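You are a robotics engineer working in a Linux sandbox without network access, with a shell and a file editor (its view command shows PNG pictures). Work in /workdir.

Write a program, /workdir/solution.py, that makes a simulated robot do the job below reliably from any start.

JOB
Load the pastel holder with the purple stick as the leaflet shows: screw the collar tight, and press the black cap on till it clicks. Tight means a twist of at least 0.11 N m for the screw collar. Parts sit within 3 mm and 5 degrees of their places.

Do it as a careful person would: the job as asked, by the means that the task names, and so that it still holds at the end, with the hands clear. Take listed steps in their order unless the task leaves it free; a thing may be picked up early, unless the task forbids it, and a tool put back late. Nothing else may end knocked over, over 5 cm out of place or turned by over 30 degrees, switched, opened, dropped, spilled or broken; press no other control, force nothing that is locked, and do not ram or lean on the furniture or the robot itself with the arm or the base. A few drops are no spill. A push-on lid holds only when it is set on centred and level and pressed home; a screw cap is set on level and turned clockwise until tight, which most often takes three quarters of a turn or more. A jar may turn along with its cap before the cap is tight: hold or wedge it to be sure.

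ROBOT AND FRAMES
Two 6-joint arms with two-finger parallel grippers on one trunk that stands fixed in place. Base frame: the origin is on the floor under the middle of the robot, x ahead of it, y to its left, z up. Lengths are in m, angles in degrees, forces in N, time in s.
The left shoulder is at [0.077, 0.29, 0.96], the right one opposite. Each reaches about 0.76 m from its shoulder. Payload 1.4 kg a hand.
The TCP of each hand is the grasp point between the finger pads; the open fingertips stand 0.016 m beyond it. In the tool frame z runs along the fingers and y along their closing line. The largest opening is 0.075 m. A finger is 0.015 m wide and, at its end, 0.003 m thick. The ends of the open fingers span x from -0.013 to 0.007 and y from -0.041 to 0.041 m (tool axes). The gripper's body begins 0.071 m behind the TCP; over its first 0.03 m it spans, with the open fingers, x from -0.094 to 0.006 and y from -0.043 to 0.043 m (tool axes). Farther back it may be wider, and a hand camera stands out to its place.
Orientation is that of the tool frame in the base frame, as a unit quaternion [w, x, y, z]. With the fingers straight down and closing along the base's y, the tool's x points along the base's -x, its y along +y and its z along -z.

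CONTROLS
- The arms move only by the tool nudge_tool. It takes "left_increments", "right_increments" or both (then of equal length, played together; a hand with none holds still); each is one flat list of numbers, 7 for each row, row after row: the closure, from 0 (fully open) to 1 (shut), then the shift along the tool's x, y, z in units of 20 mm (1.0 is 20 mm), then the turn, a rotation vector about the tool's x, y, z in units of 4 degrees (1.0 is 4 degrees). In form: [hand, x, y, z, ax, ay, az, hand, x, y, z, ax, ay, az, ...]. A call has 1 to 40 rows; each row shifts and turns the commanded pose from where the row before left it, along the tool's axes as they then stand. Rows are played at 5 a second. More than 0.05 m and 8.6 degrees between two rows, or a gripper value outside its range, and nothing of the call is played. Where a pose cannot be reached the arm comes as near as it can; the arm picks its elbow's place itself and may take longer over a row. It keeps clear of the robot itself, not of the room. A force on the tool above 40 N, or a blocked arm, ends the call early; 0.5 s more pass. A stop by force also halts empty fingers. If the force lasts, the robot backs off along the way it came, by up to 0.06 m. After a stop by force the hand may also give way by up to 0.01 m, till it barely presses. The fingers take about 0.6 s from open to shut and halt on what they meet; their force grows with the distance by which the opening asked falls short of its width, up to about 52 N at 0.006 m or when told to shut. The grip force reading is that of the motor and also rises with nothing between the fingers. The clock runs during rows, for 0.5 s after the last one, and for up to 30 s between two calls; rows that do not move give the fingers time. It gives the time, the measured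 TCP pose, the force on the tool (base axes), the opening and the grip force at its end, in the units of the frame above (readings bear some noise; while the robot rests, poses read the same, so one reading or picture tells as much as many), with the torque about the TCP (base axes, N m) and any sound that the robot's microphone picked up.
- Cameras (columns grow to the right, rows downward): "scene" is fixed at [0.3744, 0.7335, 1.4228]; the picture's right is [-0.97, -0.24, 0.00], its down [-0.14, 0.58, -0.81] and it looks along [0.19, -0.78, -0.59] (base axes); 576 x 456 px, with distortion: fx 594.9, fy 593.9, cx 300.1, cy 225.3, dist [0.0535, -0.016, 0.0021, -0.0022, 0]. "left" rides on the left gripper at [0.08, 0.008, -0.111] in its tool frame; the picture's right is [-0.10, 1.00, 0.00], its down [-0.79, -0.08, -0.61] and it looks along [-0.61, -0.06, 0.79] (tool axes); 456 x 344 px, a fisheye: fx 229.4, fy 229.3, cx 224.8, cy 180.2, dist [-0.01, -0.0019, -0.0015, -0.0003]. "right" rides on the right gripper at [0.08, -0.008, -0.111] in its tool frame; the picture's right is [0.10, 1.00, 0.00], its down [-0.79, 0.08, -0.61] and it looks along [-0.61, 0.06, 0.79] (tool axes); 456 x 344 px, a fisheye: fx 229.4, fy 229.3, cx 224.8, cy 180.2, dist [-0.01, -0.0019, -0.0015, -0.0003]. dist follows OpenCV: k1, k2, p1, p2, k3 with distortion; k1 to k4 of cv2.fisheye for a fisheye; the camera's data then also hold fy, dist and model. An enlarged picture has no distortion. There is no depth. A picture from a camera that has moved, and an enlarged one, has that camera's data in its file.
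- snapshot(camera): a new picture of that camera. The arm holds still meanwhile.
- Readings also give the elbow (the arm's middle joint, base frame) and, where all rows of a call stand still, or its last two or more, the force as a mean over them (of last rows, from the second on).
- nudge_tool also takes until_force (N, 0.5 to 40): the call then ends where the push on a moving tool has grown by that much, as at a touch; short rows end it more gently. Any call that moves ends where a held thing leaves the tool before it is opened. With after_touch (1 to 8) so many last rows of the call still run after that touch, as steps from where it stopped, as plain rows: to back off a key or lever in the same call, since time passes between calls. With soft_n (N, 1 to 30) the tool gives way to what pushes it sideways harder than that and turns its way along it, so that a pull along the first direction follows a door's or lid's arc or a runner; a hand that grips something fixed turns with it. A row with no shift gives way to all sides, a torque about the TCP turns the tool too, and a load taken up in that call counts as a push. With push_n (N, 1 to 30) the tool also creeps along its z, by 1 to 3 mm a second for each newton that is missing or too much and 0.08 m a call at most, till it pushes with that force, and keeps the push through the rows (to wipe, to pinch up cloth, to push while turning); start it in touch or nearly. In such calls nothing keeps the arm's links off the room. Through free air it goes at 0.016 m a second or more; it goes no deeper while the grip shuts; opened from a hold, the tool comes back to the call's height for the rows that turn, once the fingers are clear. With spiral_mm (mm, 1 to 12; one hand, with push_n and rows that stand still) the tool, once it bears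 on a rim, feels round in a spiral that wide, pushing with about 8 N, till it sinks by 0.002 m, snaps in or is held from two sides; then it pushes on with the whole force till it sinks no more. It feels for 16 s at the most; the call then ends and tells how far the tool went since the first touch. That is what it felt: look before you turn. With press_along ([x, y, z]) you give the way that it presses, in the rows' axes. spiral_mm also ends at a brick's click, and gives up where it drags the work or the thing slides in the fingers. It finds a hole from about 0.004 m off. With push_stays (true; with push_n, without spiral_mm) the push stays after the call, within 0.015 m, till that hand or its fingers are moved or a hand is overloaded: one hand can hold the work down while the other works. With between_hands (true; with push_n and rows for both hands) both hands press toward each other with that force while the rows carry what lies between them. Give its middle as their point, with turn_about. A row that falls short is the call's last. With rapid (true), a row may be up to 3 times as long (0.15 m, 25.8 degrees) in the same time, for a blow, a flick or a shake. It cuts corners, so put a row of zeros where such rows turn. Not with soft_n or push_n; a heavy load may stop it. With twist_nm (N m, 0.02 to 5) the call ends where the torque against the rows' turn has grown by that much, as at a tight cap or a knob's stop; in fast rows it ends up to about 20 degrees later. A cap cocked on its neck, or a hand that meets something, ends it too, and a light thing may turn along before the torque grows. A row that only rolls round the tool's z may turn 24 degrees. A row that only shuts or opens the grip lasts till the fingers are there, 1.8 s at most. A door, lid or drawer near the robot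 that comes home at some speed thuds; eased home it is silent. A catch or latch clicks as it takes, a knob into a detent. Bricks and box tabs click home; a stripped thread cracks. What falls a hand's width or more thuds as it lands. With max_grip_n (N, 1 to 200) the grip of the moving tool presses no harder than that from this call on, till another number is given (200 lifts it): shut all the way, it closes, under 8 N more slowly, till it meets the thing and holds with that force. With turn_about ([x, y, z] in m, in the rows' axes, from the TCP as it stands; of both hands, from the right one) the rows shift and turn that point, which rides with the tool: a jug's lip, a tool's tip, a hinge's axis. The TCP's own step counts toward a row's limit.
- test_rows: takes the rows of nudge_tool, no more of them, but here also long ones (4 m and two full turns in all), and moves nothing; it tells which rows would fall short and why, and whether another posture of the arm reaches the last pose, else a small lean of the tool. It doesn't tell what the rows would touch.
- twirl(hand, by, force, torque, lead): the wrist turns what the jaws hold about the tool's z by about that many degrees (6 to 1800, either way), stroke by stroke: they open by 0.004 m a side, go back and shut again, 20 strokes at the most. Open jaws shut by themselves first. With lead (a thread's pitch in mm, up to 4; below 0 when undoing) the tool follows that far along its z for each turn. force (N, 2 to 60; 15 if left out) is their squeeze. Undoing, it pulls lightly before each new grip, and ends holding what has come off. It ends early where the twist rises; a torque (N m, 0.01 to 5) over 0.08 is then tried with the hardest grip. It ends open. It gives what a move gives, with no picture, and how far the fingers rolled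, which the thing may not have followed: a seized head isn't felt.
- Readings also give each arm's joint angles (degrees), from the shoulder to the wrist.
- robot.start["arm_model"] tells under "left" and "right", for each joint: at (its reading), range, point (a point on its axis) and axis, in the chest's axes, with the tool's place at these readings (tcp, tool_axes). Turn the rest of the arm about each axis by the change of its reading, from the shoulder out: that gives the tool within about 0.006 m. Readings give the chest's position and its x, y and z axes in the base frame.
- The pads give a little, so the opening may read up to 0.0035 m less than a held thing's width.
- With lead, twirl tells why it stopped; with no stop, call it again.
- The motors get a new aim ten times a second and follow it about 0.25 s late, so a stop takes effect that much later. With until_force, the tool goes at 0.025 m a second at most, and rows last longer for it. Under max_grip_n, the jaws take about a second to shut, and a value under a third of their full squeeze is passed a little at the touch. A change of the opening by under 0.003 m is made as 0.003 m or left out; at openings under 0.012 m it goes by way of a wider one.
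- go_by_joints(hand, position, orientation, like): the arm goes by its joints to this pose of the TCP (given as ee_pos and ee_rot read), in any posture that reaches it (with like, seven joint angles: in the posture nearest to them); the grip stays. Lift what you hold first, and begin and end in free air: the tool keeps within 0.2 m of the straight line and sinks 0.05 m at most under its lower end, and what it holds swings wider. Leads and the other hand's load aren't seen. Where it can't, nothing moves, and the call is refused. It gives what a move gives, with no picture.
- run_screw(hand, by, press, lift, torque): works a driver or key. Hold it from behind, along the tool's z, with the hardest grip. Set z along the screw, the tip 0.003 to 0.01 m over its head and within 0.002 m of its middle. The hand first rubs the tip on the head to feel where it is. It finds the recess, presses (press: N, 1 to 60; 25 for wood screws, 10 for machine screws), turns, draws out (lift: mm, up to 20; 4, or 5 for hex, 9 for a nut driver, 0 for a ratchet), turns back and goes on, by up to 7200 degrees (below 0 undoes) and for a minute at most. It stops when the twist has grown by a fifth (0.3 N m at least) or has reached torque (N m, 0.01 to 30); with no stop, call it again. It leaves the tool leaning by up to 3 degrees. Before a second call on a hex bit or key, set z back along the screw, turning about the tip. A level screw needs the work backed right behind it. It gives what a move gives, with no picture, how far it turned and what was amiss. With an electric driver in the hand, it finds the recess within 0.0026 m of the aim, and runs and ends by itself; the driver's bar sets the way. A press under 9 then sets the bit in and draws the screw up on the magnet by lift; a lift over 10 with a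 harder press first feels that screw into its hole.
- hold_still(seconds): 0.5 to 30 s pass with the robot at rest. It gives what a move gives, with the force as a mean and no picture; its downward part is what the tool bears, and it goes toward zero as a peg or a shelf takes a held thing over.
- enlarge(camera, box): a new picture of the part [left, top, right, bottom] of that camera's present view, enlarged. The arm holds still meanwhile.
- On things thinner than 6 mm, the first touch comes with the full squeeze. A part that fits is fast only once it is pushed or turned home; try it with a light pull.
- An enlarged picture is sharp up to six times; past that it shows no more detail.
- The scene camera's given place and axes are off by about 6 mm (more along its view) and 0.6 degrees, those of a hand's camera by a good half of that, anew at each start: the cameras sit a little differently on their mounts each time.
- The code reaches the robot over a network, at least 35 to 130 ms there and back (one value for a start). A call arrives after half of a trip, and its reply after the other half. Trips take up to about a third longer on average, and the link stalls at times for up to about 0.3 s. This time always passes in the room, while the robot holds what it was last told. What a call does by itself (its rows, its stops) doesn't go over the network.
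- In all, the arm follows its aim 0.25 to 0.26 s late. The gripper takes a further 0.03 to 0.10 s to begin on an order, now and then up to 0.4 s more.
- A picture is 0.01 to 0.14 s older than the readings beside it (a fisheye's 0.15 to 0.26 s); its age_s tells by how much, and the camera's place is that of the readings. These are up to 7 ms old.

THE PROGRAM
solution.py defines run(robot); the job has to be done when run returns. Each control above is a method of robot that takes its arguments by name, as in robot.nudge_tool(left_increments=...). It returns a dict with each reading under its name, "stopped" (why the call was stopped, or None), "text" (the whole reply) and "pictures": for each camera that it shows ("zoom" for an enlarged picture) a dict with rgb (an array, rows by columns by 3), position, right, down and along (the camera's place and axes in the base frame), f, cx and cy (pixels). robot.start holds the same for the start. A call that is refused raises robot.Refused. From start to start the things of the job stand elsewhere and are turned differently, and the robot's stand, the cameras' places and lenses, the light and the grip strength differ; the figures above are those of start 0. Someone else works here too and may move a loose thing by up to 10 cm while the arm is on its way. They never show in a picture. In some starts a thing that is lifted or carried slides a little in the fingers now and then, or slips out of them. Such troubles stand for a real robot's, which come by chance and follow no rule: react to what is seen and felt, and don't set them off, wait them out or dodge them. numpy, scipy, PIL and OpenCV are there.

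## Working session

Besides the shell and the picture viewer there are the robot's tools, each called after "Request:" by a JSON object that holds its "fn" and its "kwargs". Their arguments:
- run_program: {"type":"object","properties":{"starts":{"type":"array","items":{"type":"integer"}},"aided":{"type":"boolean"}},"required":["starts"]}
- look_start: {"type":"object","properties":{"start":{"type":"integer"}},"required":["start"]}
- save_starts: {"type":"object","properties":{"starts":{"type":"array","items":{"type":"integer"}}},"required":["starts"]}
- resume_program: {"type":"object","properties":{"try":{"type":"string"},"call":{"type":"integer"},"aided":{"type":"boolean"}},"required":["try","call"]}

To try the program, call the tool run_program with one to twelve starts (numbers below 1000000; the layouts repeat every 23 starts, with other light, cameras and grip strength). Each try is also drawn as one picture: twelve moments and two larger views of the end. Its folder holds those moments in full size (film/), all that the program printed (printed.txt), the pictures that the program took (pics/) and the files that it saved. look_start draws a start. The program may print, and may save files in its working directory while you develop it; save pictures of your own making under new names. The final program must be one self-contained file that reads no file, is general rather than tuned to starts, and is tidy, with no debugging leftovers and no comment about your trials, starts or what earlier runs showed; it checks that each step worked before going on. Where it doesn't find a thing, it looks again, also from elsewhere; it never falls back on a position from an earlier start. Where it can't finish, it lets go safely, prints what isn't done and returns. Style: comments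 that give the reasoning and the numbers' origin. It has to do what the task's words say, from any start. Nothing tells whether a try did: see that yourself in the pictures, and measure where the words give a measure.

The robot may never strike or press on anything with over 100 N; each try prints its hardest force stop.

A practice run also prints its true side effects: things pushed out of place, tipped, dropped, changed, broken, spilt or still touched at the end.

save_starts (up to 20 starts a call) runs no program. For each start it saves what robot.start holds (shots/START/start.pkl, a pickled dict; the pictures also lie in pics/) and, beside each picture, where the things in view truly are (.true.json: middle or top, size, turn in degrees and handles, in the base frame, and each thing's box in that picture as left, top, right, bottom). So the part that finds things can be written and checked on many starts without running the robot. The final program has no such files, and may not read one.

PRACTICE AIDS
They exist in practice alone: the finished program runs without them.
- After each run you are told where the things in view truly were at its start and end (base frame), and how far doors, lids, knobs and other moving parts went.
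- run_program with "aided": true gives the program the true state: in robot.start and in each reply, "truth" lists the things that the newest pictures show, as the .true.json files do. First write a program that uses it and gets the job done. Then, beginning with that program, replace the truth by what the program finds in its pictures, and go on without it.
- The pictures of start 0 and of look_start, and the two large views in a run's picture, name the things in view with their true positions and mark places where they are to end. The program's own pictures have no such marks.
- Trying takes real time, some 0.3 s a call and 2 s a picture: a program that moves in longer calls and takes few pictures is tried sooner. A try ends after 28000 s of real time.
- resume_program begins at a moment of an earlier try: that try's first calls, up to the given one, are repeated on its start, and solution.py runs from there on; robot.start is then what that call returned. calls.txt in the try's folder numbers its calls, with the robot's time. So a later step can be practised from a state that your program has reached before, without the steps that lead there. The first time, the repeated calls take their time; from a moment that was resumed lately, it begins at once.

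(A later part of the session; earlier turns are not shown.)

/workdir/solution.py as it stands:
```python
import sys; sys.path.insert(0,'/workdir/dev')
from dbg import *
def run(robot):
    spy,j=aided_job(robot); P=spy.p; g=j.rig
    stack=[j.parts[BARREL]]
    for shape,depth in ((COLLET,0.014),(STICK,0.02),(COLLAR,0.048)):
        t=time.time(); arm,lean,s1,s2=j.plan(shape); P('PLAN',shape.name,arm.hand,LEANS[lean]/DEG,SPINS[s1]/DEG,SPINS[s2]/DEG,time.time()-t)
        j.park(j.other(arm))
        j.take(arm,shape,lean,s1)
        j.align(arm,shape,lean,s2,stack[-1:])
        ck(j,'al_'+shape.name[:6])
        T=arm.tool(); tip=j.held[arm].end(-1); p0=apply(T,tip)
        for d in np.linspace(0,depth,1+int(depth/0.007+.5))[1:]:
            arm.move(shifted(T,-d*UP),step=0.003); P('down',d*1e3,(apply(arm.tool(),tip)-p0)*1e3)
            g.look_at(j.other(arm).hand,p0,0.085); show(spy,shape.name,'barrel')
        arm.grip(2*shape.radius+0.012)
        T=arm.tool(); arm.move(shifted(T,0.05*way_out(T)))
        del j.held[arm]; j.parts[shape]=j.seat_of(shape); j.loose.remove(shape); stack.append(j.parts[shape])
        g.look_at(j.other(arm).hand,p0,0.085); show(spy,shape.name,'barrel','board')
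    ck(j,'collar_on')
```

```bash
cd /workdir && cut -c1-170 $(ls -d runs/* | tail -1)/log.txt
```

```text
scene 141
mount 92 [ 0.  -2.1 -2.1]
#3 t2 l [343.8 144.8 951. ] F [ 1.  -0.1  0.6] M [0.02, 0.02, 0.02] op 75/0  
cal 131 [-3.4 -3.4  0.8] [ 26.  -22.6 -15.1]
#5 t5 l [387.3 124.1 915.9] F [ 0.5 -0.2 -0.5] M [-0.01, -0.02, 0.06] op 75/0  
cal 117 [ 2.8  1.8 -1.8] [-2.8 -6.8 -2. ]
#7 t8 l [410.6 107.6 896.5] F [ 0.9 -0.4  0.2] M [-0.02, 0.03, -0.05] op 75/0  
cal 124 [-2.5  0.6 -0.3] [-3.3  2.3 -3.8]
#9 t11 l [342.9 324.1 956.8] F [-0.7 -1.1 -0.5] M [0.03, -0.01, 0.04] op 75/0  
mount 91 [-0.2 -0.8 -0.7]
#11 t14 r [361.3 -68.7 950.4] F [1.7 1.2 0.4] M [0.03, 0.02, 0.01] op 75/0  
cal 99 [-0.9 -1.1  4.4] [-2.3 11.4 -7.9]
#13 t17 r [405.7 -39.7 917.7] F [ 0.  -0.1  0.3] M [0.02, -0.01, -0.04] op 75/0  
cal 99 [ 4.5 -3.5 -1.4] [ 2.8 -5.2  8.5]
#15 t19 r [421.1 -14.  900.8] F [ 0.1  0.  -0.6] M [-0.05, 0.03, 0.03] op 75/0  
cal 106 [-1.2  0.  -0.6] [-0.1  1.   5. ]
#17 t23 r [ 346.  -325.4  960.2] F [-0.1  1.5  0.2] M [-0.03, -0.03, -0.01] op 75/0  
PLAN collet right 37.5 29.999999999999996 40.0 0.8225796222686768
#18 t28 r [462.1 -27.  823. ] F [-0.8  0.3 -0.7] M [0.0, 0.0, 0.04] op 75/0  
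NOTE 1 take [71.]
      collet [474.5 -26.6 761.8] [  0.8   1.3 100. ] true ([0.475, -0.028, 0.762], -131.0, 0)
#21 t30 r [471.5 -20.2 780.5] F [-0.5 -0.7 -0.6] M [0.03, -0.01, 0.07] op 38/0  
NOTE at grasp [-2.3 -1.2 -2.1  1.   8.7  4.5]
#22 t33 r [472.  -20.6 780.6] F [-0.8 -0.7 -0.1] M [0.0, 0.04, 0.03] op 18/16  
#23 t35 r [472.2 -21.5 818. ] F [-0.1 -0.4  0. ] M [-0.02, -0.06, 0.01] op 18/16  
#24 t40 r [515.6  53.4 921.3] F [-0.7  0.5 -0.2] M [0.02, 0.03, -0.01] op 18/16  
#25 t42 r [512.9  52.3 897.6] F [ 0.   0.2 -0.3] M [-0.02, 0.04, -0.04] op 18/15  
#26 t44 l [441.4 125.8 898.7] F [ 1.3 -0.1  0.9] M [0.02, 0.05, 0.02] op 75/0  
NOTE 2 gauge [49. 76.]
      collet [515.   47.4 878.6] [-1.1  4.  99.9] true ([0.517, 0.045, 0.878], -121.0, 0)
      barrel [515.8  51.5 801.2] [ -0.    1.2 100. ] true ([0.517, 0.05, 0.8], -90.0, 0)
#31 t48 r [512.4  55.  889.3] F [-3.  -2.5 -1.5] M [0.02, -0.01, -0.01] op 18/15  
#32 t51 r [514.7  56.4 890.4] F [-1.9 -1.9  0.3] M [0.01, 0.01, 0.01] op 18/15  
#33 t54 r [514.6  57.1 890.4] F [ 0.  -0.1  0.5] M [-0.02, -0.03, 0.0] op 18/15  
#34 t58 r [514.6  56.1 890.7] F [-1.6 -1.2  0.3] M [-0.01, -0.04, 0.0] op 18/15  
NOTE 3 gauge [47. 72.]
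      collet [517.   52.3 871.9] [ -0.6   1.1 100. ] true ([0.519, 0.049, 0.871], -122.0, 1)
      barrel [515.5  52.9 800.9] [  0.    1.2 100. ] true ([0.517, 0.05, 0.8], -90.0, 0)
NOTE align [ 0.7 -0.3  1. ] [ 1.6 -1.3  4.5] 6.093200375361745
#37 t61 r [512.8  57.5 888. ] F [-1.7 -1.7 -1. ] M [0.05, 0.0, -0.01] op 18/15  
#38 t64 r [513.8  57.4 890.4] F [-1.9 -1.3 -0.7] M [0.03, 0.01, -0.01] op 18/15  
#39 t67 r [512.   56.8 886.4] F [-0.2 -1.2 -0.4] M [0.0, 0.01, -0.03] op 18/16  
#40 t70 r [514.3  58.2 892.7] F [ 0.1 -1.1 -0.7] M [0.04, 0.01, -0.03] op 18/15  
NOTE 4 gauge [48. 72.]
      collet [516.2  54.5 873.9] [ -0.7   0.6 100. ] true ([0.519, 0.05, 0.873], -122.0, 2)
      barrel [514.7  53.2 801.2] [  0.1   1.3 100. ] true ([0.517, 0.05, 0.8], -90.0, 0)
NOTE align [1.2 0.9 3.5] [1.5 0.5 6.2] 11.248918434187267
#43 t74 r [511.9  57.6 888.4] F [-1.3 -1.4  0. ] M [0.02, -0.04, 0.01] op 18/15  
#44 t77 r [514.1  58.6 890.6] F [-1.6 -2.  -0.9] M [0.01, 0.01, 0.02] op 18/15  
#45 t80 r [512.5  57.4 889.5] F [-1.6 -1.2 -0.4] M [0.01, -0.03, 0.01] op 18/15  
#46 t84 r [513.   58.2 889.9] F [-0.7  0.1  0.3] M [-0.04, 0.02, -0.01] op 18/15  
NOTE 5 gauge [51. 70.]
      collet [515.   54.5 871. ] [  0.2   1.  100. ] true ([0.517, 0.051, 0.87], -122.0, 2)
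      barrel [515.5  52.9 800.8] [  0.2   1.2 100. ] true ([0.517, 0.05, 0.8], -90.0, 0)
NOTE align [-0.   0.3  0.4] [-0.6  0.8  3.7] 2.5095969556724342
#49 t87 r [513.6  57.6 888.9] F [-2.5 -1.6 -0.5] M [-0.02, -0.01, -0.01] op 18/16  
NOTE 6 gauge [51. 72.]
      collet [516.   54.1 870. ] [  0.2   1.  100. ] true ([0.518, 0.05, 0.869], -122.0, 2)
      barrel [515.4  53.  800.7] [  0.3   1.4 100. ] true ([0.517, 0.05, 0.8], -90.0, 0)
NOTE align [ 0.   0.1 -0.3] [0.4 0.3 2.8] 4.181571751281702
CHECKPOINT al_collet call 51
#52 t89 r [512.1  56.8 880.7] F [ 0.  -0.4 -0.4] M [0.01, 0.01, 0.0] op 18/15  
down 7.0 [-1.7 -1.1 -8.3]
   TRUE collet [0.516, 0.049, 0.861] -122.0 2
   TRUE holder barrel [0.517, 0.05, 0.801] -90.0 0
#54 t91 r [514.5  58.1 878.8] F [-0.3 -0.4  0.7] M [-0.04, 0.0, 0.0] op 18/14  
down 14.0 [  1.    0.4 -10.2]
   TRUE collet [0.519, 0.051, 0.859] -122.0 2
   TRUE holder barrel [0.518, 0.051, 0.801] -90.0 1
#56 t92 r [514.4  58.1 878.8] F [0.5 0.1 0.4] M [-0.03, -0.03, -0.01] op 32/0  
#57 t95 r [507.7  46.3 923.4] F [-1.5 -1.3 -0.9] M [0.02, -0.01, -0.04] op 32/0  
   TRUE collet [0.517, 0.05, 0.851] -118.0 0
   TRUE holder barrel [0.517, 0.05, 0.8] -90.0 0
   TRUE loading board [0.487, 0.05, 0.76] -90.0 0
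PLAN purple stick left 37.5 340.0 330.0 1.1454825401306152
#59 t100 r [ 345.4 -336.   966.7] F [-1.3  0.3 -1. ] M [-0.04, -0.02, -0.02] op 32/0  
#60 t102 l [376.3 177.9 841.7] F [0.4 0.6 0.7] M [0.02, 0.06, -0.05] op 75/0  
NOTE 7 take [95.]
      purple stick [391.  175.1 774.1] [ -0.6   0.1 100. ] true ([0.391, 0.175, 0.775], 81.0, 0)
#63 t105 l [381.  176.1 790.4] F [ 1.  -0.4 -0.1] M [-0.02, 0.04, -0.01] op 32/0  
NOTE at grasp [-4.8  2.3 -4.8  8.5 20.5 -2.1]
#64 t108 l [381.1 175.9 790.6] F [ 0.4  0.3 -0.2] M [0.01, 0.05, 0.01] op 13/14  
#65 t110 l [382.5 175.5 831.7] F [-0.6  0.1  0.5] M [-0.07, -0.02, -0.06] op 13/14  
#66 t115 l [509.6  60.6 945.4] F [ 0.   0.5 -0.5] M [-0.02, 0.0, 0.01] op 13/14  
#67 t116 l [505.1  62.1 921.8] F [0.1 0.  0.5] M [0.05, 0.02, -0.03] op 13/15  
#68 t120 r [458.9 -27.9 918.1] F [-1.   0.2  0.9] M [0.01, 0.07, -0.01] op 75/0  
NOTE 8 gauge [93. 48.]
      purple stick [513.5  55.8 905.5] [  1.8   0.7 100. ] true ([0.514, 0.057, 0.905], 71.0, 2)
      collet [516.5  48.6 850.8] [  1.   -0.3 100. ] true ([0.517, 0.05, 0.851], -118.0, 0)
#73 t123 l [507.2  57.7 909.9] F [-0.9  0.1 -1.5] M [0.01, 0.0, 0.01] op 13/14  
#74 t126 l [507.2  55.5 910. ] F [-2.7  1.3 -0.8] M [0.02, -0.06, -0.03] op 13/14  
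#75 t130 l [508.8  54.9 911.6] F [-0.5  0.1 -0.7] M [-0.03, 0.0, 0.02] op 13/13  
NOTE 9 gauge [89. 41.]
      purple stick [516.9  48.6 895.9] [  1.2  -0.3 100. ] true ([0.518, 0.05, 0.895], 71.0, 1)
      collet [515.9  48.2 851.3] [  0.9   0.6 100. ] true ([0.517, 0.05, 0.851], -118.0, 0)
NOTE align [ 0.2 -0.2 -0.1] [0.6 0.5 3.1] 9.946428358439116
CHECKPOINT al_purple call 77
#78 t132 l [507.7  56.  904.4] F [-0.7  0.  -0.9] M [0.0, -0.04, -0.01] op 13/14  
down 6.666666666666667 [-1.3  1.4 -7.3]
   TRUE holder barrel [0.517, 0.05, 0.801] -90.0 0
#80 t134 l [507.6  56.4 897.6] F [-0.2 -0.2  0.5] M [0.05, 0.01, 0.03] op 13/14  
down 13.333333333333334 [ -1.4   1.9 -14.2]
   TRUE holder barrel [0.517, 0.05, 0.801] -90.0 1
#82 t135 l [508.4  55.5 891.9] F [ 0.5 -0.3  0.9] M [0.04, 0.04, 0.03] op 13/14  
down 20.0 [ -0.5   1.1 -19.9]
   TRUE holder barrel [0.517, 0.05, 0.8] -90.0 0
#84 t137 l [508.5  55.9 891.9] F [ 1.1 -0.6  0.4] M [0.02, 0.0, 0.01] op 26/0  
#85 t139 l [501.2  63.3 938.7] F [ 0.4  0.5 -0.2] M [-0.04, -0.02, 0.03] op 26/0  
   TRUE holder barrel [0.517, 0.05, 0.8] -90.0 0
   TRUE loading board [0.487, 0.05, 0.76] -90.0 0
PLAN collar left 29.999999999999996 320.0 330.0 0.7329971790313721
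#87 t143 r [ 347.6 -332.3  963.8] F [-0.4 -0.2  0.4] M [-0.01, -0.02, 0.03] op 75/0  
#88 t147 l [472.1 -78.6 814.5] F [ 1.1  0.1 -0.6] M [0.05, 0.06, 0.0] op 75/0  
NOTE 10 take [66.]
      collar [482.8 -90.1 763.6] [ -0.4  -0.4 100. ] true ([0.483, -0.09, 0.763], 124.0, 0)
#91 t150 l [479.9 -87.3 771.4] F [ 1.3 -0.8  0.3] M [0.02, 0.01, 0.03] op 51/0  
NOTE at grasp [ 1.3  0.3  1.6 -3.7 -0.5 -0.6]
#92 t153 l [479.9 -87.2 771.2] F [ 0.6 -0.4  0.2] M [0.02, -0.01, -0.01] op 33/16  
#93 t155 l [479.5 -85.2 806.1] F [ 0.3  0.4 -0.4] M [0.01, 0.0, 0.0] op 33/17  
#94 t159 l [511.8  59.3 946.8] F [-0.4  0.3 -1. ] M [-0.02, 0.05, -0.01] op 33/17  
#95 t160 l [511.1  60.5 925.8] F [0.7 0.  0. ] M [0.03, 0.04, 0.02] op 33/16  
#96 t164 r [457.3 -28.4 946.4] F [-0.4 -0.1 -0.1] M [-0.05, 0.02, 0.0] op 75/0  
NOTE 11 gauge [26. 66.]
      collar [513.3  55.9 919.2] [-12.4   8.8  98.8] true ([0.513, 0.057, 0.919], 135.0, 1)
      purple stick [516.9  47.9 869.7] [ -0.4   0.1 100. ] true ([0.516, 0.05, 0.867], 70.0, 0)
#101 t167 l [514.4  49.2 923.9] F [-0.9  1.2 -0.1] M [-0.02, 0.06, 0.02] op 33/17  
#102 t170 l [514.4  50.3 919.9] F [ 2.5 -0.9  1.3] M [0.06, 0.02, 0.01] op 33/16  
#103 t173 l [512.6  52.2 919.1] F [-3.3  1.5 -1.7] M [-0.03, 0.02, 0.02] op 33/17  
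#104 t176 l [514.6  50.2 924.2] F [-3.6  2.4 -0.7] M [-0.02, -0.01, -0.02] op 33/17  
NOTE 12 gauge [30. 65.]
      collar [517.9  47.1 918. ] [-4.1  0.6 99.9] true ([0.518, 0.049, 0.917], 135.0, 9)
      purple stick [516.1  48.1 870. ] [ -0.8   0.1 100. ] true ([0.516, 0.05, 0.867], 70.0, 0)
NOTE align [ 0.8 -0.9  3. ] [ 2.6 -1.2  5. ] 32.81463192313714
#107 t179 l [513.6  51.5 921. ] F [ 1.2 -0.6  0.1] M [0.03, 0.02, 0.0] op 33/16  
#108 t182 l [513.7  50.5 926.9] F [-4.1  2.3 -2.9] M [-0.02, -0.06, -0.01] op 33/17  
#109 t185 l [509.6  53.4 917.1] F [-1.8  1.5 -0.7] M [0.0, -0.02, -0.02] op 33/16  
#110 t188 l [515.1  50.  926.6] F [ 2.2 -0.8  0.3] M [0.01, 0.01, -0.01] op 33/16  
NOTE 13 gauge [25. 65.]
      collar [518.4  46.4 920.1] [-4.7  3.2 99.8] true ([0.518, 0.049, 0.919], 135.0, 10)
      purple stick [514.1  49.5 869.9] [ -0.9   0.2 100. ] true ([0.516, 0.05, 0.867], 70.0, 0)
NOTE align [ 2.7 -1.4  4.5] [ 5.3 -3.6  7.3] 48.3091595160449
#113 t191 l [509.5  53.  918.2] F [ 3.  -1.1  1.4] M [0.03, 0.04, -0.01] op 33/17  
#114 t194 l [509.6  52.4 921.2] F [-2.1  0.3 -1.8] M [0.01, 0.0, -0.01] op 33/16  
#115 t197 l [512.1  52.7 924.8] F [ 1.4 -0.5 -0.2] M [-0.01, 0.03, -0.01] op 33/17  
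#116 t199 l [510.9  51.9 923.4] F [-1.7  1.2 -0.7] M [-0.02, 0.01, 0.0] op 33/16  
NOTE 14 gauge [28. 58.]
      collar [515.9  47.4 915.6] [ -1.2  -1.  100. ] true ([0.514, 0.051, 0.916], 135.0, 12)
      purple stick [515.1  49.  867. ] [ -1.6  -1.1 100. ] true ([0.516, 0.05, 0.867], 70.0, 0)
NOTE align [ 0.3 -1.   1.2] [ 1.5 -1.1  5.6] 3.514300483523179
#119 t202 l [510.1  52.9 925.3] F [-2.4  1.9 -0.2] M [0.01, 0.01, -0.02] op 33/17  
#120 t205 l [506.8  53.3 916. ] F [ 1.  -0.9  0.6] M [-0.03, 0.02, -0.02] op 33/17  
#121 t208 l [509.7  53.1 920.9] F [ 2.4 -1.   1. ] M [0.02, 0.06, -0.02] op 33/16  
#122 t211 l [508.4  53.4 921.2] F [-2.1  1.2 -0.8] M [-0.04, 0.03, 0.0] op 33/17  
NOTE 15 gauge [30. 54.]
      collar [513.5  49.4 913.2] [ -0.2  -1.8 100. ] true ([0.511, 0.052, 0.914], 135.0, 12)
      purple stick [515.1  49.1 866.5] [ -1.2  -0.  100. ] true ([0.517, 0.05, 0.867], 70.0, 0)
NOTE align [-0.8  0.5  0.2] [-1.2  0.6  3.8] 20.607917415902254
CHECKPOINT al_collar call 124
#125 t213 l [511.7  51.9 919.5] F [ 3.8 -2.5  2.8] M [-0.01, -0.03, -0.03] op 33/17  
down 6.857142857142858 [ 3.5 -1.7 -2.7]
   TRUE screw collar [0.515, 0.051, 0.912] 135.0 11
   TRUE holder barrel [0.517, 0.05, 0.8] -90.0 0
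#127 t215 l [517.2  49.3 917.9] F [-0.2  0.7  2.7] M [-0.03, -0.09, -0.01] op 33/16  
down 13.714285714285715 [ 9.7 -4.7 -4.2]
   TRUE screw collar [0.52, 0.047, 0.911] 135.0 9
   TRUE holder barrel [0.518, 0.049, 0.801] -90.0 1
#129 t218 l [517.7  48.6 916.1] F [-1.2  1.4  3.4] M [-0.01, -0.13, -0.02] op 32/17  
down 20.571428571428573 [10.7 -5.7 -5. ]
   TRUE screw collar [0.521, 0.047, 0.91] 136.0 4
   TRUE holder barrel [0.518, 0.049, 0.801] -89.0 2
#131 t221 l [507.1  54.2 891.9] F [-2.3  1.8 -1.1] M [-0.03, -0.06, -0.01] op 32/16  
down 27.42857142857143 [ -0.7   0.9 -29.7]
   TRUE screw collar [0.51, 0.053, 0.885] 136.0 4
   TRUE holder barrel [0.516, 0.05, 0.801] -88.0 0
#133 t222 l [507.9  53.5 889.3] F [ 2.  -1.   0.6] M [-0.01, -0.03, -0.01] op 32/17  
down 34.285714285714285 [ -0.    0.2 -32.3]
   TRUE screw collar [0.511, 0.052, 0.882] 136.0 4
   TRUE holder barrel [0.516, 0.05, 0.801] -88.0 0
#135 t224 l [507.4  53.6 878.3] F [-0.4  0.5 -0.2] M [-0.02, -0.03, -0.02] op 32/17  
down 41.142857142857146 [ -0.3   0.4 -43.4]
   TRUE screw collar [0.511, 0.052, 0.871] 136.0 4
   TRUE holder barrel [0.516, 0.051, 0.801] -87.0 2
#137 t226 l [511.5  51.6 876.2] F [-1.   0.2  0.5] M [-0.06, -0.06, 0.01] op 32/16  
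down 48.0 [  4.2  -1.9 -45.4]
   TRUE screw collar [0.515, 0.05, 0.869] 136.0 3
   TRUE holder barrel [0.518, 0.05, 0.801] -87.0 1
#139 t227 l [509.7  52.6 875.9] F [-0.1  0.2  0.3] M [-0.03, -0.05, 0.02] op 46/0  
#140 t230 l [504.3  56.6 923.6] F [ 1.5 -1.1  0. ] M [-0.01, -0.01, -0.02] op 46/0  
   TRUE screw collar [0.517, 0.05, 0.865] 137.0 0
   TRUE holder barrel [0.517, 0.05, 0.8] -85.0 0
   TRUE loading board [0.487, 0.05, 0.76] -90.0 0
CHECKPOINT collar_on call 141
```

```bash
cd /workdir && wc -l src/*.py dev/dbg.py solution.py && cat src/a_geom.py src/b_shapes.py
```

```text
  105 src/a_geom.py
  175 src/b_shapes.py
  276 src/c_vision.py
  351 src/d_arm.py
  104 src/e_plan.py
  133 src/f_job.py
  109 dev/dbg.py
   20 solution.py
 1273 total
import cv2
import numpy as np
from scipy.linalg import block_diag
from scipy.spatial import ConvexHull
from scipy.spatial.transform import Rotation

MM = 1e-3
DEG = np.pi / 180
UP = np.array([0.0, 0.0, 1.0])


class Trouble(Exception):
    """A step cannot be finished."""


# ---------------------------------------------------------------- geometry

def norm(v):
    return float(np.linalg.norm(v))


def unit(v):
    v = np.asarray(v, float)
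    return v / (np.linalg.norm(v, axis=-1, keepdims=True) + 1e-12)


def flat(v):
    """The horizontal part of a vector."""
    return np.array([v[0], v[1], 0.0])


def angle(a, b):
    return float(np.arccos(np.clip(unit(a) @ unit(b), -1, 1)))


def rot(vector):
    return cv2.Rodrigues(np.array(vector, float))[0]


def rotvec(R):
    v = np.array([R[2, 1] - R[1, 2], R[0, 2] - R[2, 0], R[1, 0] - R[0, 1]]) / 2
    sine, cosine = norm(v), (np.trace(R) - 1) / 2
    if cosine < -0.9:
        return Rotation.from_matrix(R).as_rotvec()
    return v * (np.arctan2(sine, cosine) / sine if sine > 1e-9 else 1.0)


def swing(a, b):
    """The shortest rotation from direction a to direction b."""
    axis = np.cross(a, b)
    if norm(axis) < 1e-9:
        axis = np.cross(a, [0.6, 0.8, 0.1])
    return rot(unit(axis) * angle(a, b))


def pose(R, p):
    T = np.eye(4)
    T[:3, :3], T[:3, 3] = R, p
    return T


def inverse(T):
    return pose(T[:3, :3].T, -T[:3, :3].T @ T[:3, 3])


def apply(T, points):
    return np.asarray(points, float) @ T[:3, :3].T + T[:3, 3]


def shifted(T, shift):
    return pose(T[:3, :3], T[:3, 3] + shift)


def turned(T, R, about):
    return pose(R, about - R @ about) @ T


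def twisted(T, twist):
    """T shifted by twist[:3] and turned about its own origin by twist[3:] (base axes)."""
    return pose(rot(twist[3:]) @ T[:3, :3], T[:3, 3] + twist[:3])


def twist_between(A, B):
    return np.r_[B[:3, 3] - A[:3, 3], rotvec(B[:3, :3] @ A[:3, :3].T)]


def spread(shift, turn):
    """Covariance of a twist from the standard deviations of its shift and its turn."""
    return np.diag(np.r_[np.ones(3) * shift, np.ones(3) * turn] ** 2)


def tool_axes(heading, lean, roll=0.0):
    """Fingers down, then leaned toward the heading; the camera is on the low side."""
    return (rot([0, 0, heading]) @ rot([0, -lean, 0]) @ np.diag([-1.0, 1.0, -1.0])
            @ rot([0, 0, roll]))


def azimuth(v):
    return float(np.arctan2(v[1], v[0]))


def level(heading):
    return np.array([np.cos(heading), np.sin(heading), 0.0])


# ---------------------------------------------------------------- shapes

class Convex:
    """A convex solid, for what it hides and what it touches."""

    def __init__(self, corners):
        self.corners = np.array(corners, float)
        self.planes = np.unique(ConvexHull(self.corners).equations.round(6), axis=0)
        on = np.abs(self.corners @ self.planes[:, :3].T + self.planes[:, 3]) < 0.02 * MM
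        self.skin = np.vstack([np.linspace(a, b, 2 + int(norm(a - b) / (12 * MM)))
                               for i, a in enumerate(self.corners) for j, b in enumerate(self.corners[:i])
                               if (on[i] & on[j]).sum() >= 2])

    def hides(self, points, eye):
        """Which of the sight lines from the points to the eye pass through it."""
        out = points @ self.planes[:, :3].T + self.planes[:, 3]
        rate = unit(eye - points) @ self.planes[:, :3].T
        at = -out / np.where(np.abs(rate) < 1e-9, 1e-9, rate)
        enter = np.where(rate < 0, at, 0.0).max(1)
        leave = np.where(rate >= 0, at, np.inf).min(1)
        return np.minimum(leave, np.linalg.norm(eye - points, axis=1)) - np.maximum(enter, 0) > 0.3 * MM

    def gap(self, points):
        """A lower bound of each point's distance from it."""
        return (points @ self.planes[:, :3].T + self.planes[:, 3]).max(-1)


def box(x, y, z):
    """A box from its limits in mm."""
    return Convex([(a * MM, b * MM, c * MM) for a in x for b in y for c in z])


class Turned:
    """A solid of revolution about z; in mm, with its origin in the middle.

    tubes: (inner radius, outer radius, from, to); rings: (radius, height) of the edges that show.
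    """

    def __init__(self, name, tubes, rings):
        self.name = name
        self.tubes = np.array(tubes, float) * MM
        self.rings = np.array(rings, float) * MM
        self.radius = self.tubes[:, 1].max()
        self.half = self.tubes[:, 3].max()
        self.skin = np.array([r * level(a) + h * UP for _, r, low, high in self.tubes if high - low > 3 * MM
                              for h in (low, high) for a in np.radians(range(0, 360, 30))])

    def hides(self, points, eye):
        d = unit(eye - points)
        a = d[:, 0] ** 2 + d[:, 1] ** 2 + 1e-12
        middle = -(points[:, 0] * d[:, 0] + points[:, 1] * d[:, 1]) / a
        nearest = ((points[:, :2] + middle[:, None] * d[:, :2]) ** 2).sum(1)
        dz = np.where(np.abs(d[:, 2]) < 1e-9, 1e-9, d[:, 2])
        hidden = np.zeros(len(points), bool)
        skin = 0.1 * MM  # so that the solid's own edges are not hidden by it
        for inner, outer, low, high in self.tubes:
            ends = np.stack([(low + skin - points[:, 2]) / dz, (high - skin - points[:, 2]) / dz])
            first, last = np.maximum(ends.min(0), 0), ends.max(0)
            through = []
            for r in (outer - skin, inner + skin if inner else 0.0):
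                chord = np.sqrt(np.maximum(r * r - nearest, 0) / a)
                through.append(np.maximum(np.minimum(last, middle + chord) - np.maximum(first, middle - chord), 0))
            hidden |= through[0] - through[1] > 0.05 * MM
        return hidden

    def gap(self, points):
        r, z = np.hypot(points[..., :1], points[..., 1:2]), points[..., 2:]
        out = np.maximum(r - self.tubes[:, 1], 0)
        beyond = np.maximum(np.maximum(self.tubes[:, 2] - z, z - self.tubes[:, 3]), 0)
        return np.hypot(out, beyond).min(-1)

    def edges(self, eye):
        """Points on the rings and on the walls' outlines, with their tangents."""
        points, tangents = [], []
        for r, h in self.rings:
            a = np.linspace(0, 2 * np.pi, int(2 * np.pi * r / (1.5 * MM)), endpoint=False)
            points.append(np.stack([r * np.cos(a), r * np.sin(a), h + 0 * a], 1))
            tangents.append(np.stack([-np.sin(a), np.cos(a), 0 * a], 1))
        for _, r, low, high in self.tubes:
            if r < np.hypot(eye[0], eye[1]) and high - low > 3 * MM:
                h = np.arange(low + 1.2 * MM, high - 1.0 * MM, 1.0 * MM)
                for side in (-1, 1):
                    rim = r * level(azimuth(eye) + side * np.arccos(r / np.hypot(eye[0], eye[1])))
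                    points.append(rim + h[:, None] * UP)
                    tangents.append(np.tile(UP, (len(h), 1)))
        return np.vstack(points), np.vstack(tangents)


# The parts' sizes were measured in enlarged pictures. Each has z up as it sits in the holder.
BARREL = Turned('barrel', [(0, 12, -52.5, 32.5), (0, 13, 32.5, 36.5), (10.4, 13, 36.5, 44),
                           (10.4, 13.3, 44, 51.5), (11.4, 12.9, 51.5, 52.5)],
                [(12.9, 52.5), (10.3, 51.5), (13, 32.5)])
COLLET = Turned('collet', [(0, 9.2, -14, -13.2), (0, 10, -13.2, -11), (7.5, 10, -11, 13), (8.5, 10, 13, 14)],
                [(10, 14), (8.5, 14), (7.5, 13), (10, -13.2)])
STICK = Turned('purple stick', [(0, 7, -27.5, 27.5)], [(7, 27.2), (7, -27.2)])
COLLAR = Turned('collar', [(13.8, 17, -15.5, 4.5), (7.7, 17, 4.5, 8.5), (7.7, 10.5, 8.5, 15.5)],
                [(17, -15.5), (13.8, -15.5), (17, 8.5), (10.5, 8.5), (10.5, 15.5), (7.7, 15.5)])
CAP = Turned('cap', [(12, 14, -18, -17), (10.9, 14, -17, 15), (0, 14, 15, 18)],
             [(14, -18), (10.9, -17), (14, 17.7)])

# The board and what is fixed on it, from the middle of its top.
TABLE_Z = 0.740
BOARD_Z = 0.748
BOARD_HALF = np.array([0.11, 0.22])
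BOARD = box((-110, 110), (-220, 220), (-8, 0))
BLOCK = box((-5, 65), (-35, 35), (0, 32))
RACK = box((-20, 20), (50, 200), (0, 18))
SOCKET = np.array([0.030, 0.0, 0.0])
RACK_STICKS = np.array([[0.0, 0.075, 0.0275], [0.0, 0.175, 0.0275]])
# The leaflet leans back from behind the board; this wedge is the nearest it may stand.
LEAFLET = Convex(np.array([(x, y, z) for y in (-300, 300) for x, z in ((128, -8), (250, 265), (330, -8))]) * MM)

# The hand in the tool frame, as the other hand's camera shows it; a finger's inner face is at y = 0.
FINGER_TIP = Convex(np.array([(7, 0, 16), (-4, 0, 16), (7, 2.5, 16), (-4, 2.5, 16),
                              (7, 0, -18), (-33, 0, -18), (7, 8, -18), (-33, 7, -18)]) * MM)
FINGER_ROOT = Convex(np.array([(7, 0, -18), (-33, 0, -18), (7, 8, -18), (-33, 7, -18), (7, 0, -61), (7, 27, -61),
                               (7, 27, -50), (-94, 0, -49), (-94, 0, -61), (-94, 14, -61)]) * MM)
HAND = [box((-94, 7), (-46, 46), (-84, -61)), box((-75, -13), (-31, 31), (-200, -84)),
        box((-14, 100), (-21, 21), (-132, -100))]  # the fingers' rails, the motors, the camera on its stalk
FOREARM = box((-40, 40), (-40, 40), (-40, 300))


class Thing:
    """A shape at a pose."""

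    def __init__(self, shape, T):
        self.shape, self.T = shape, T

    @property
    def at(self):
        return self.T[:3, 3]

    @property
    def axis(self):
        return self.T[:3, 2]

    @property
    def skin(self):
        return apply(self.T, self.shape.skin)

    def end(self, side):
        """The middle of a turned thing's upper (+1) or lower (-1) end."""
        return self.at + side * self.shape.half * self.axis

    def moved(self, T):
        return Thing(self.shape, T @ self.T)

    def hides(self, points, eye):
        back = inverse(self.T)
        return self.shape.hides(apply(back, points), apply(back, eye))

    def gap(self, points):
        return self.shape.gap(apply(inverse(self.T), points))


def standing(shape, at, axis=UP):
    return Thing(shape, pose(swing(UP, axis), at))


def hand_solids(opening, T=np.eye(4)):
    sides = [T @ pose(np.diag([1.0, s, 1.0]), [0, s * opening / 2, 0]) for s in (1, -1)]
    return [Thing(shape, S) for shape in (FINGER_TIP, FINGER_ROOT) for S in sides] + [Thing(s, T) for s in HAND]


def clearance(poses, solids, obstacles):
    """For each pose (n x 4 x 4) of the solids, their least distance from the table and the obstacles."""
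    R, p = poses[:, :3, :3], poses[:, None, :3, 3]
    points = np.vstack([s.skin for s in solids]) @ R.transpose(0, 2, 1) + p
    gaps = points[..., 2].min(1) - TABLE_Z
    for obstacle in obstacles:
        gaps = np.minimum(gaps, obstacle.gap(points).min(1))
        if isinstance(obstacle.shape, Turned):  # slim enough to pass between the solids' edges
            local = (obstacle.skin - p) @ R
            gaps = np.minimum(gaps, np.min([s.gap(local).min(1) for s in solids], 0))
    return gaps
```

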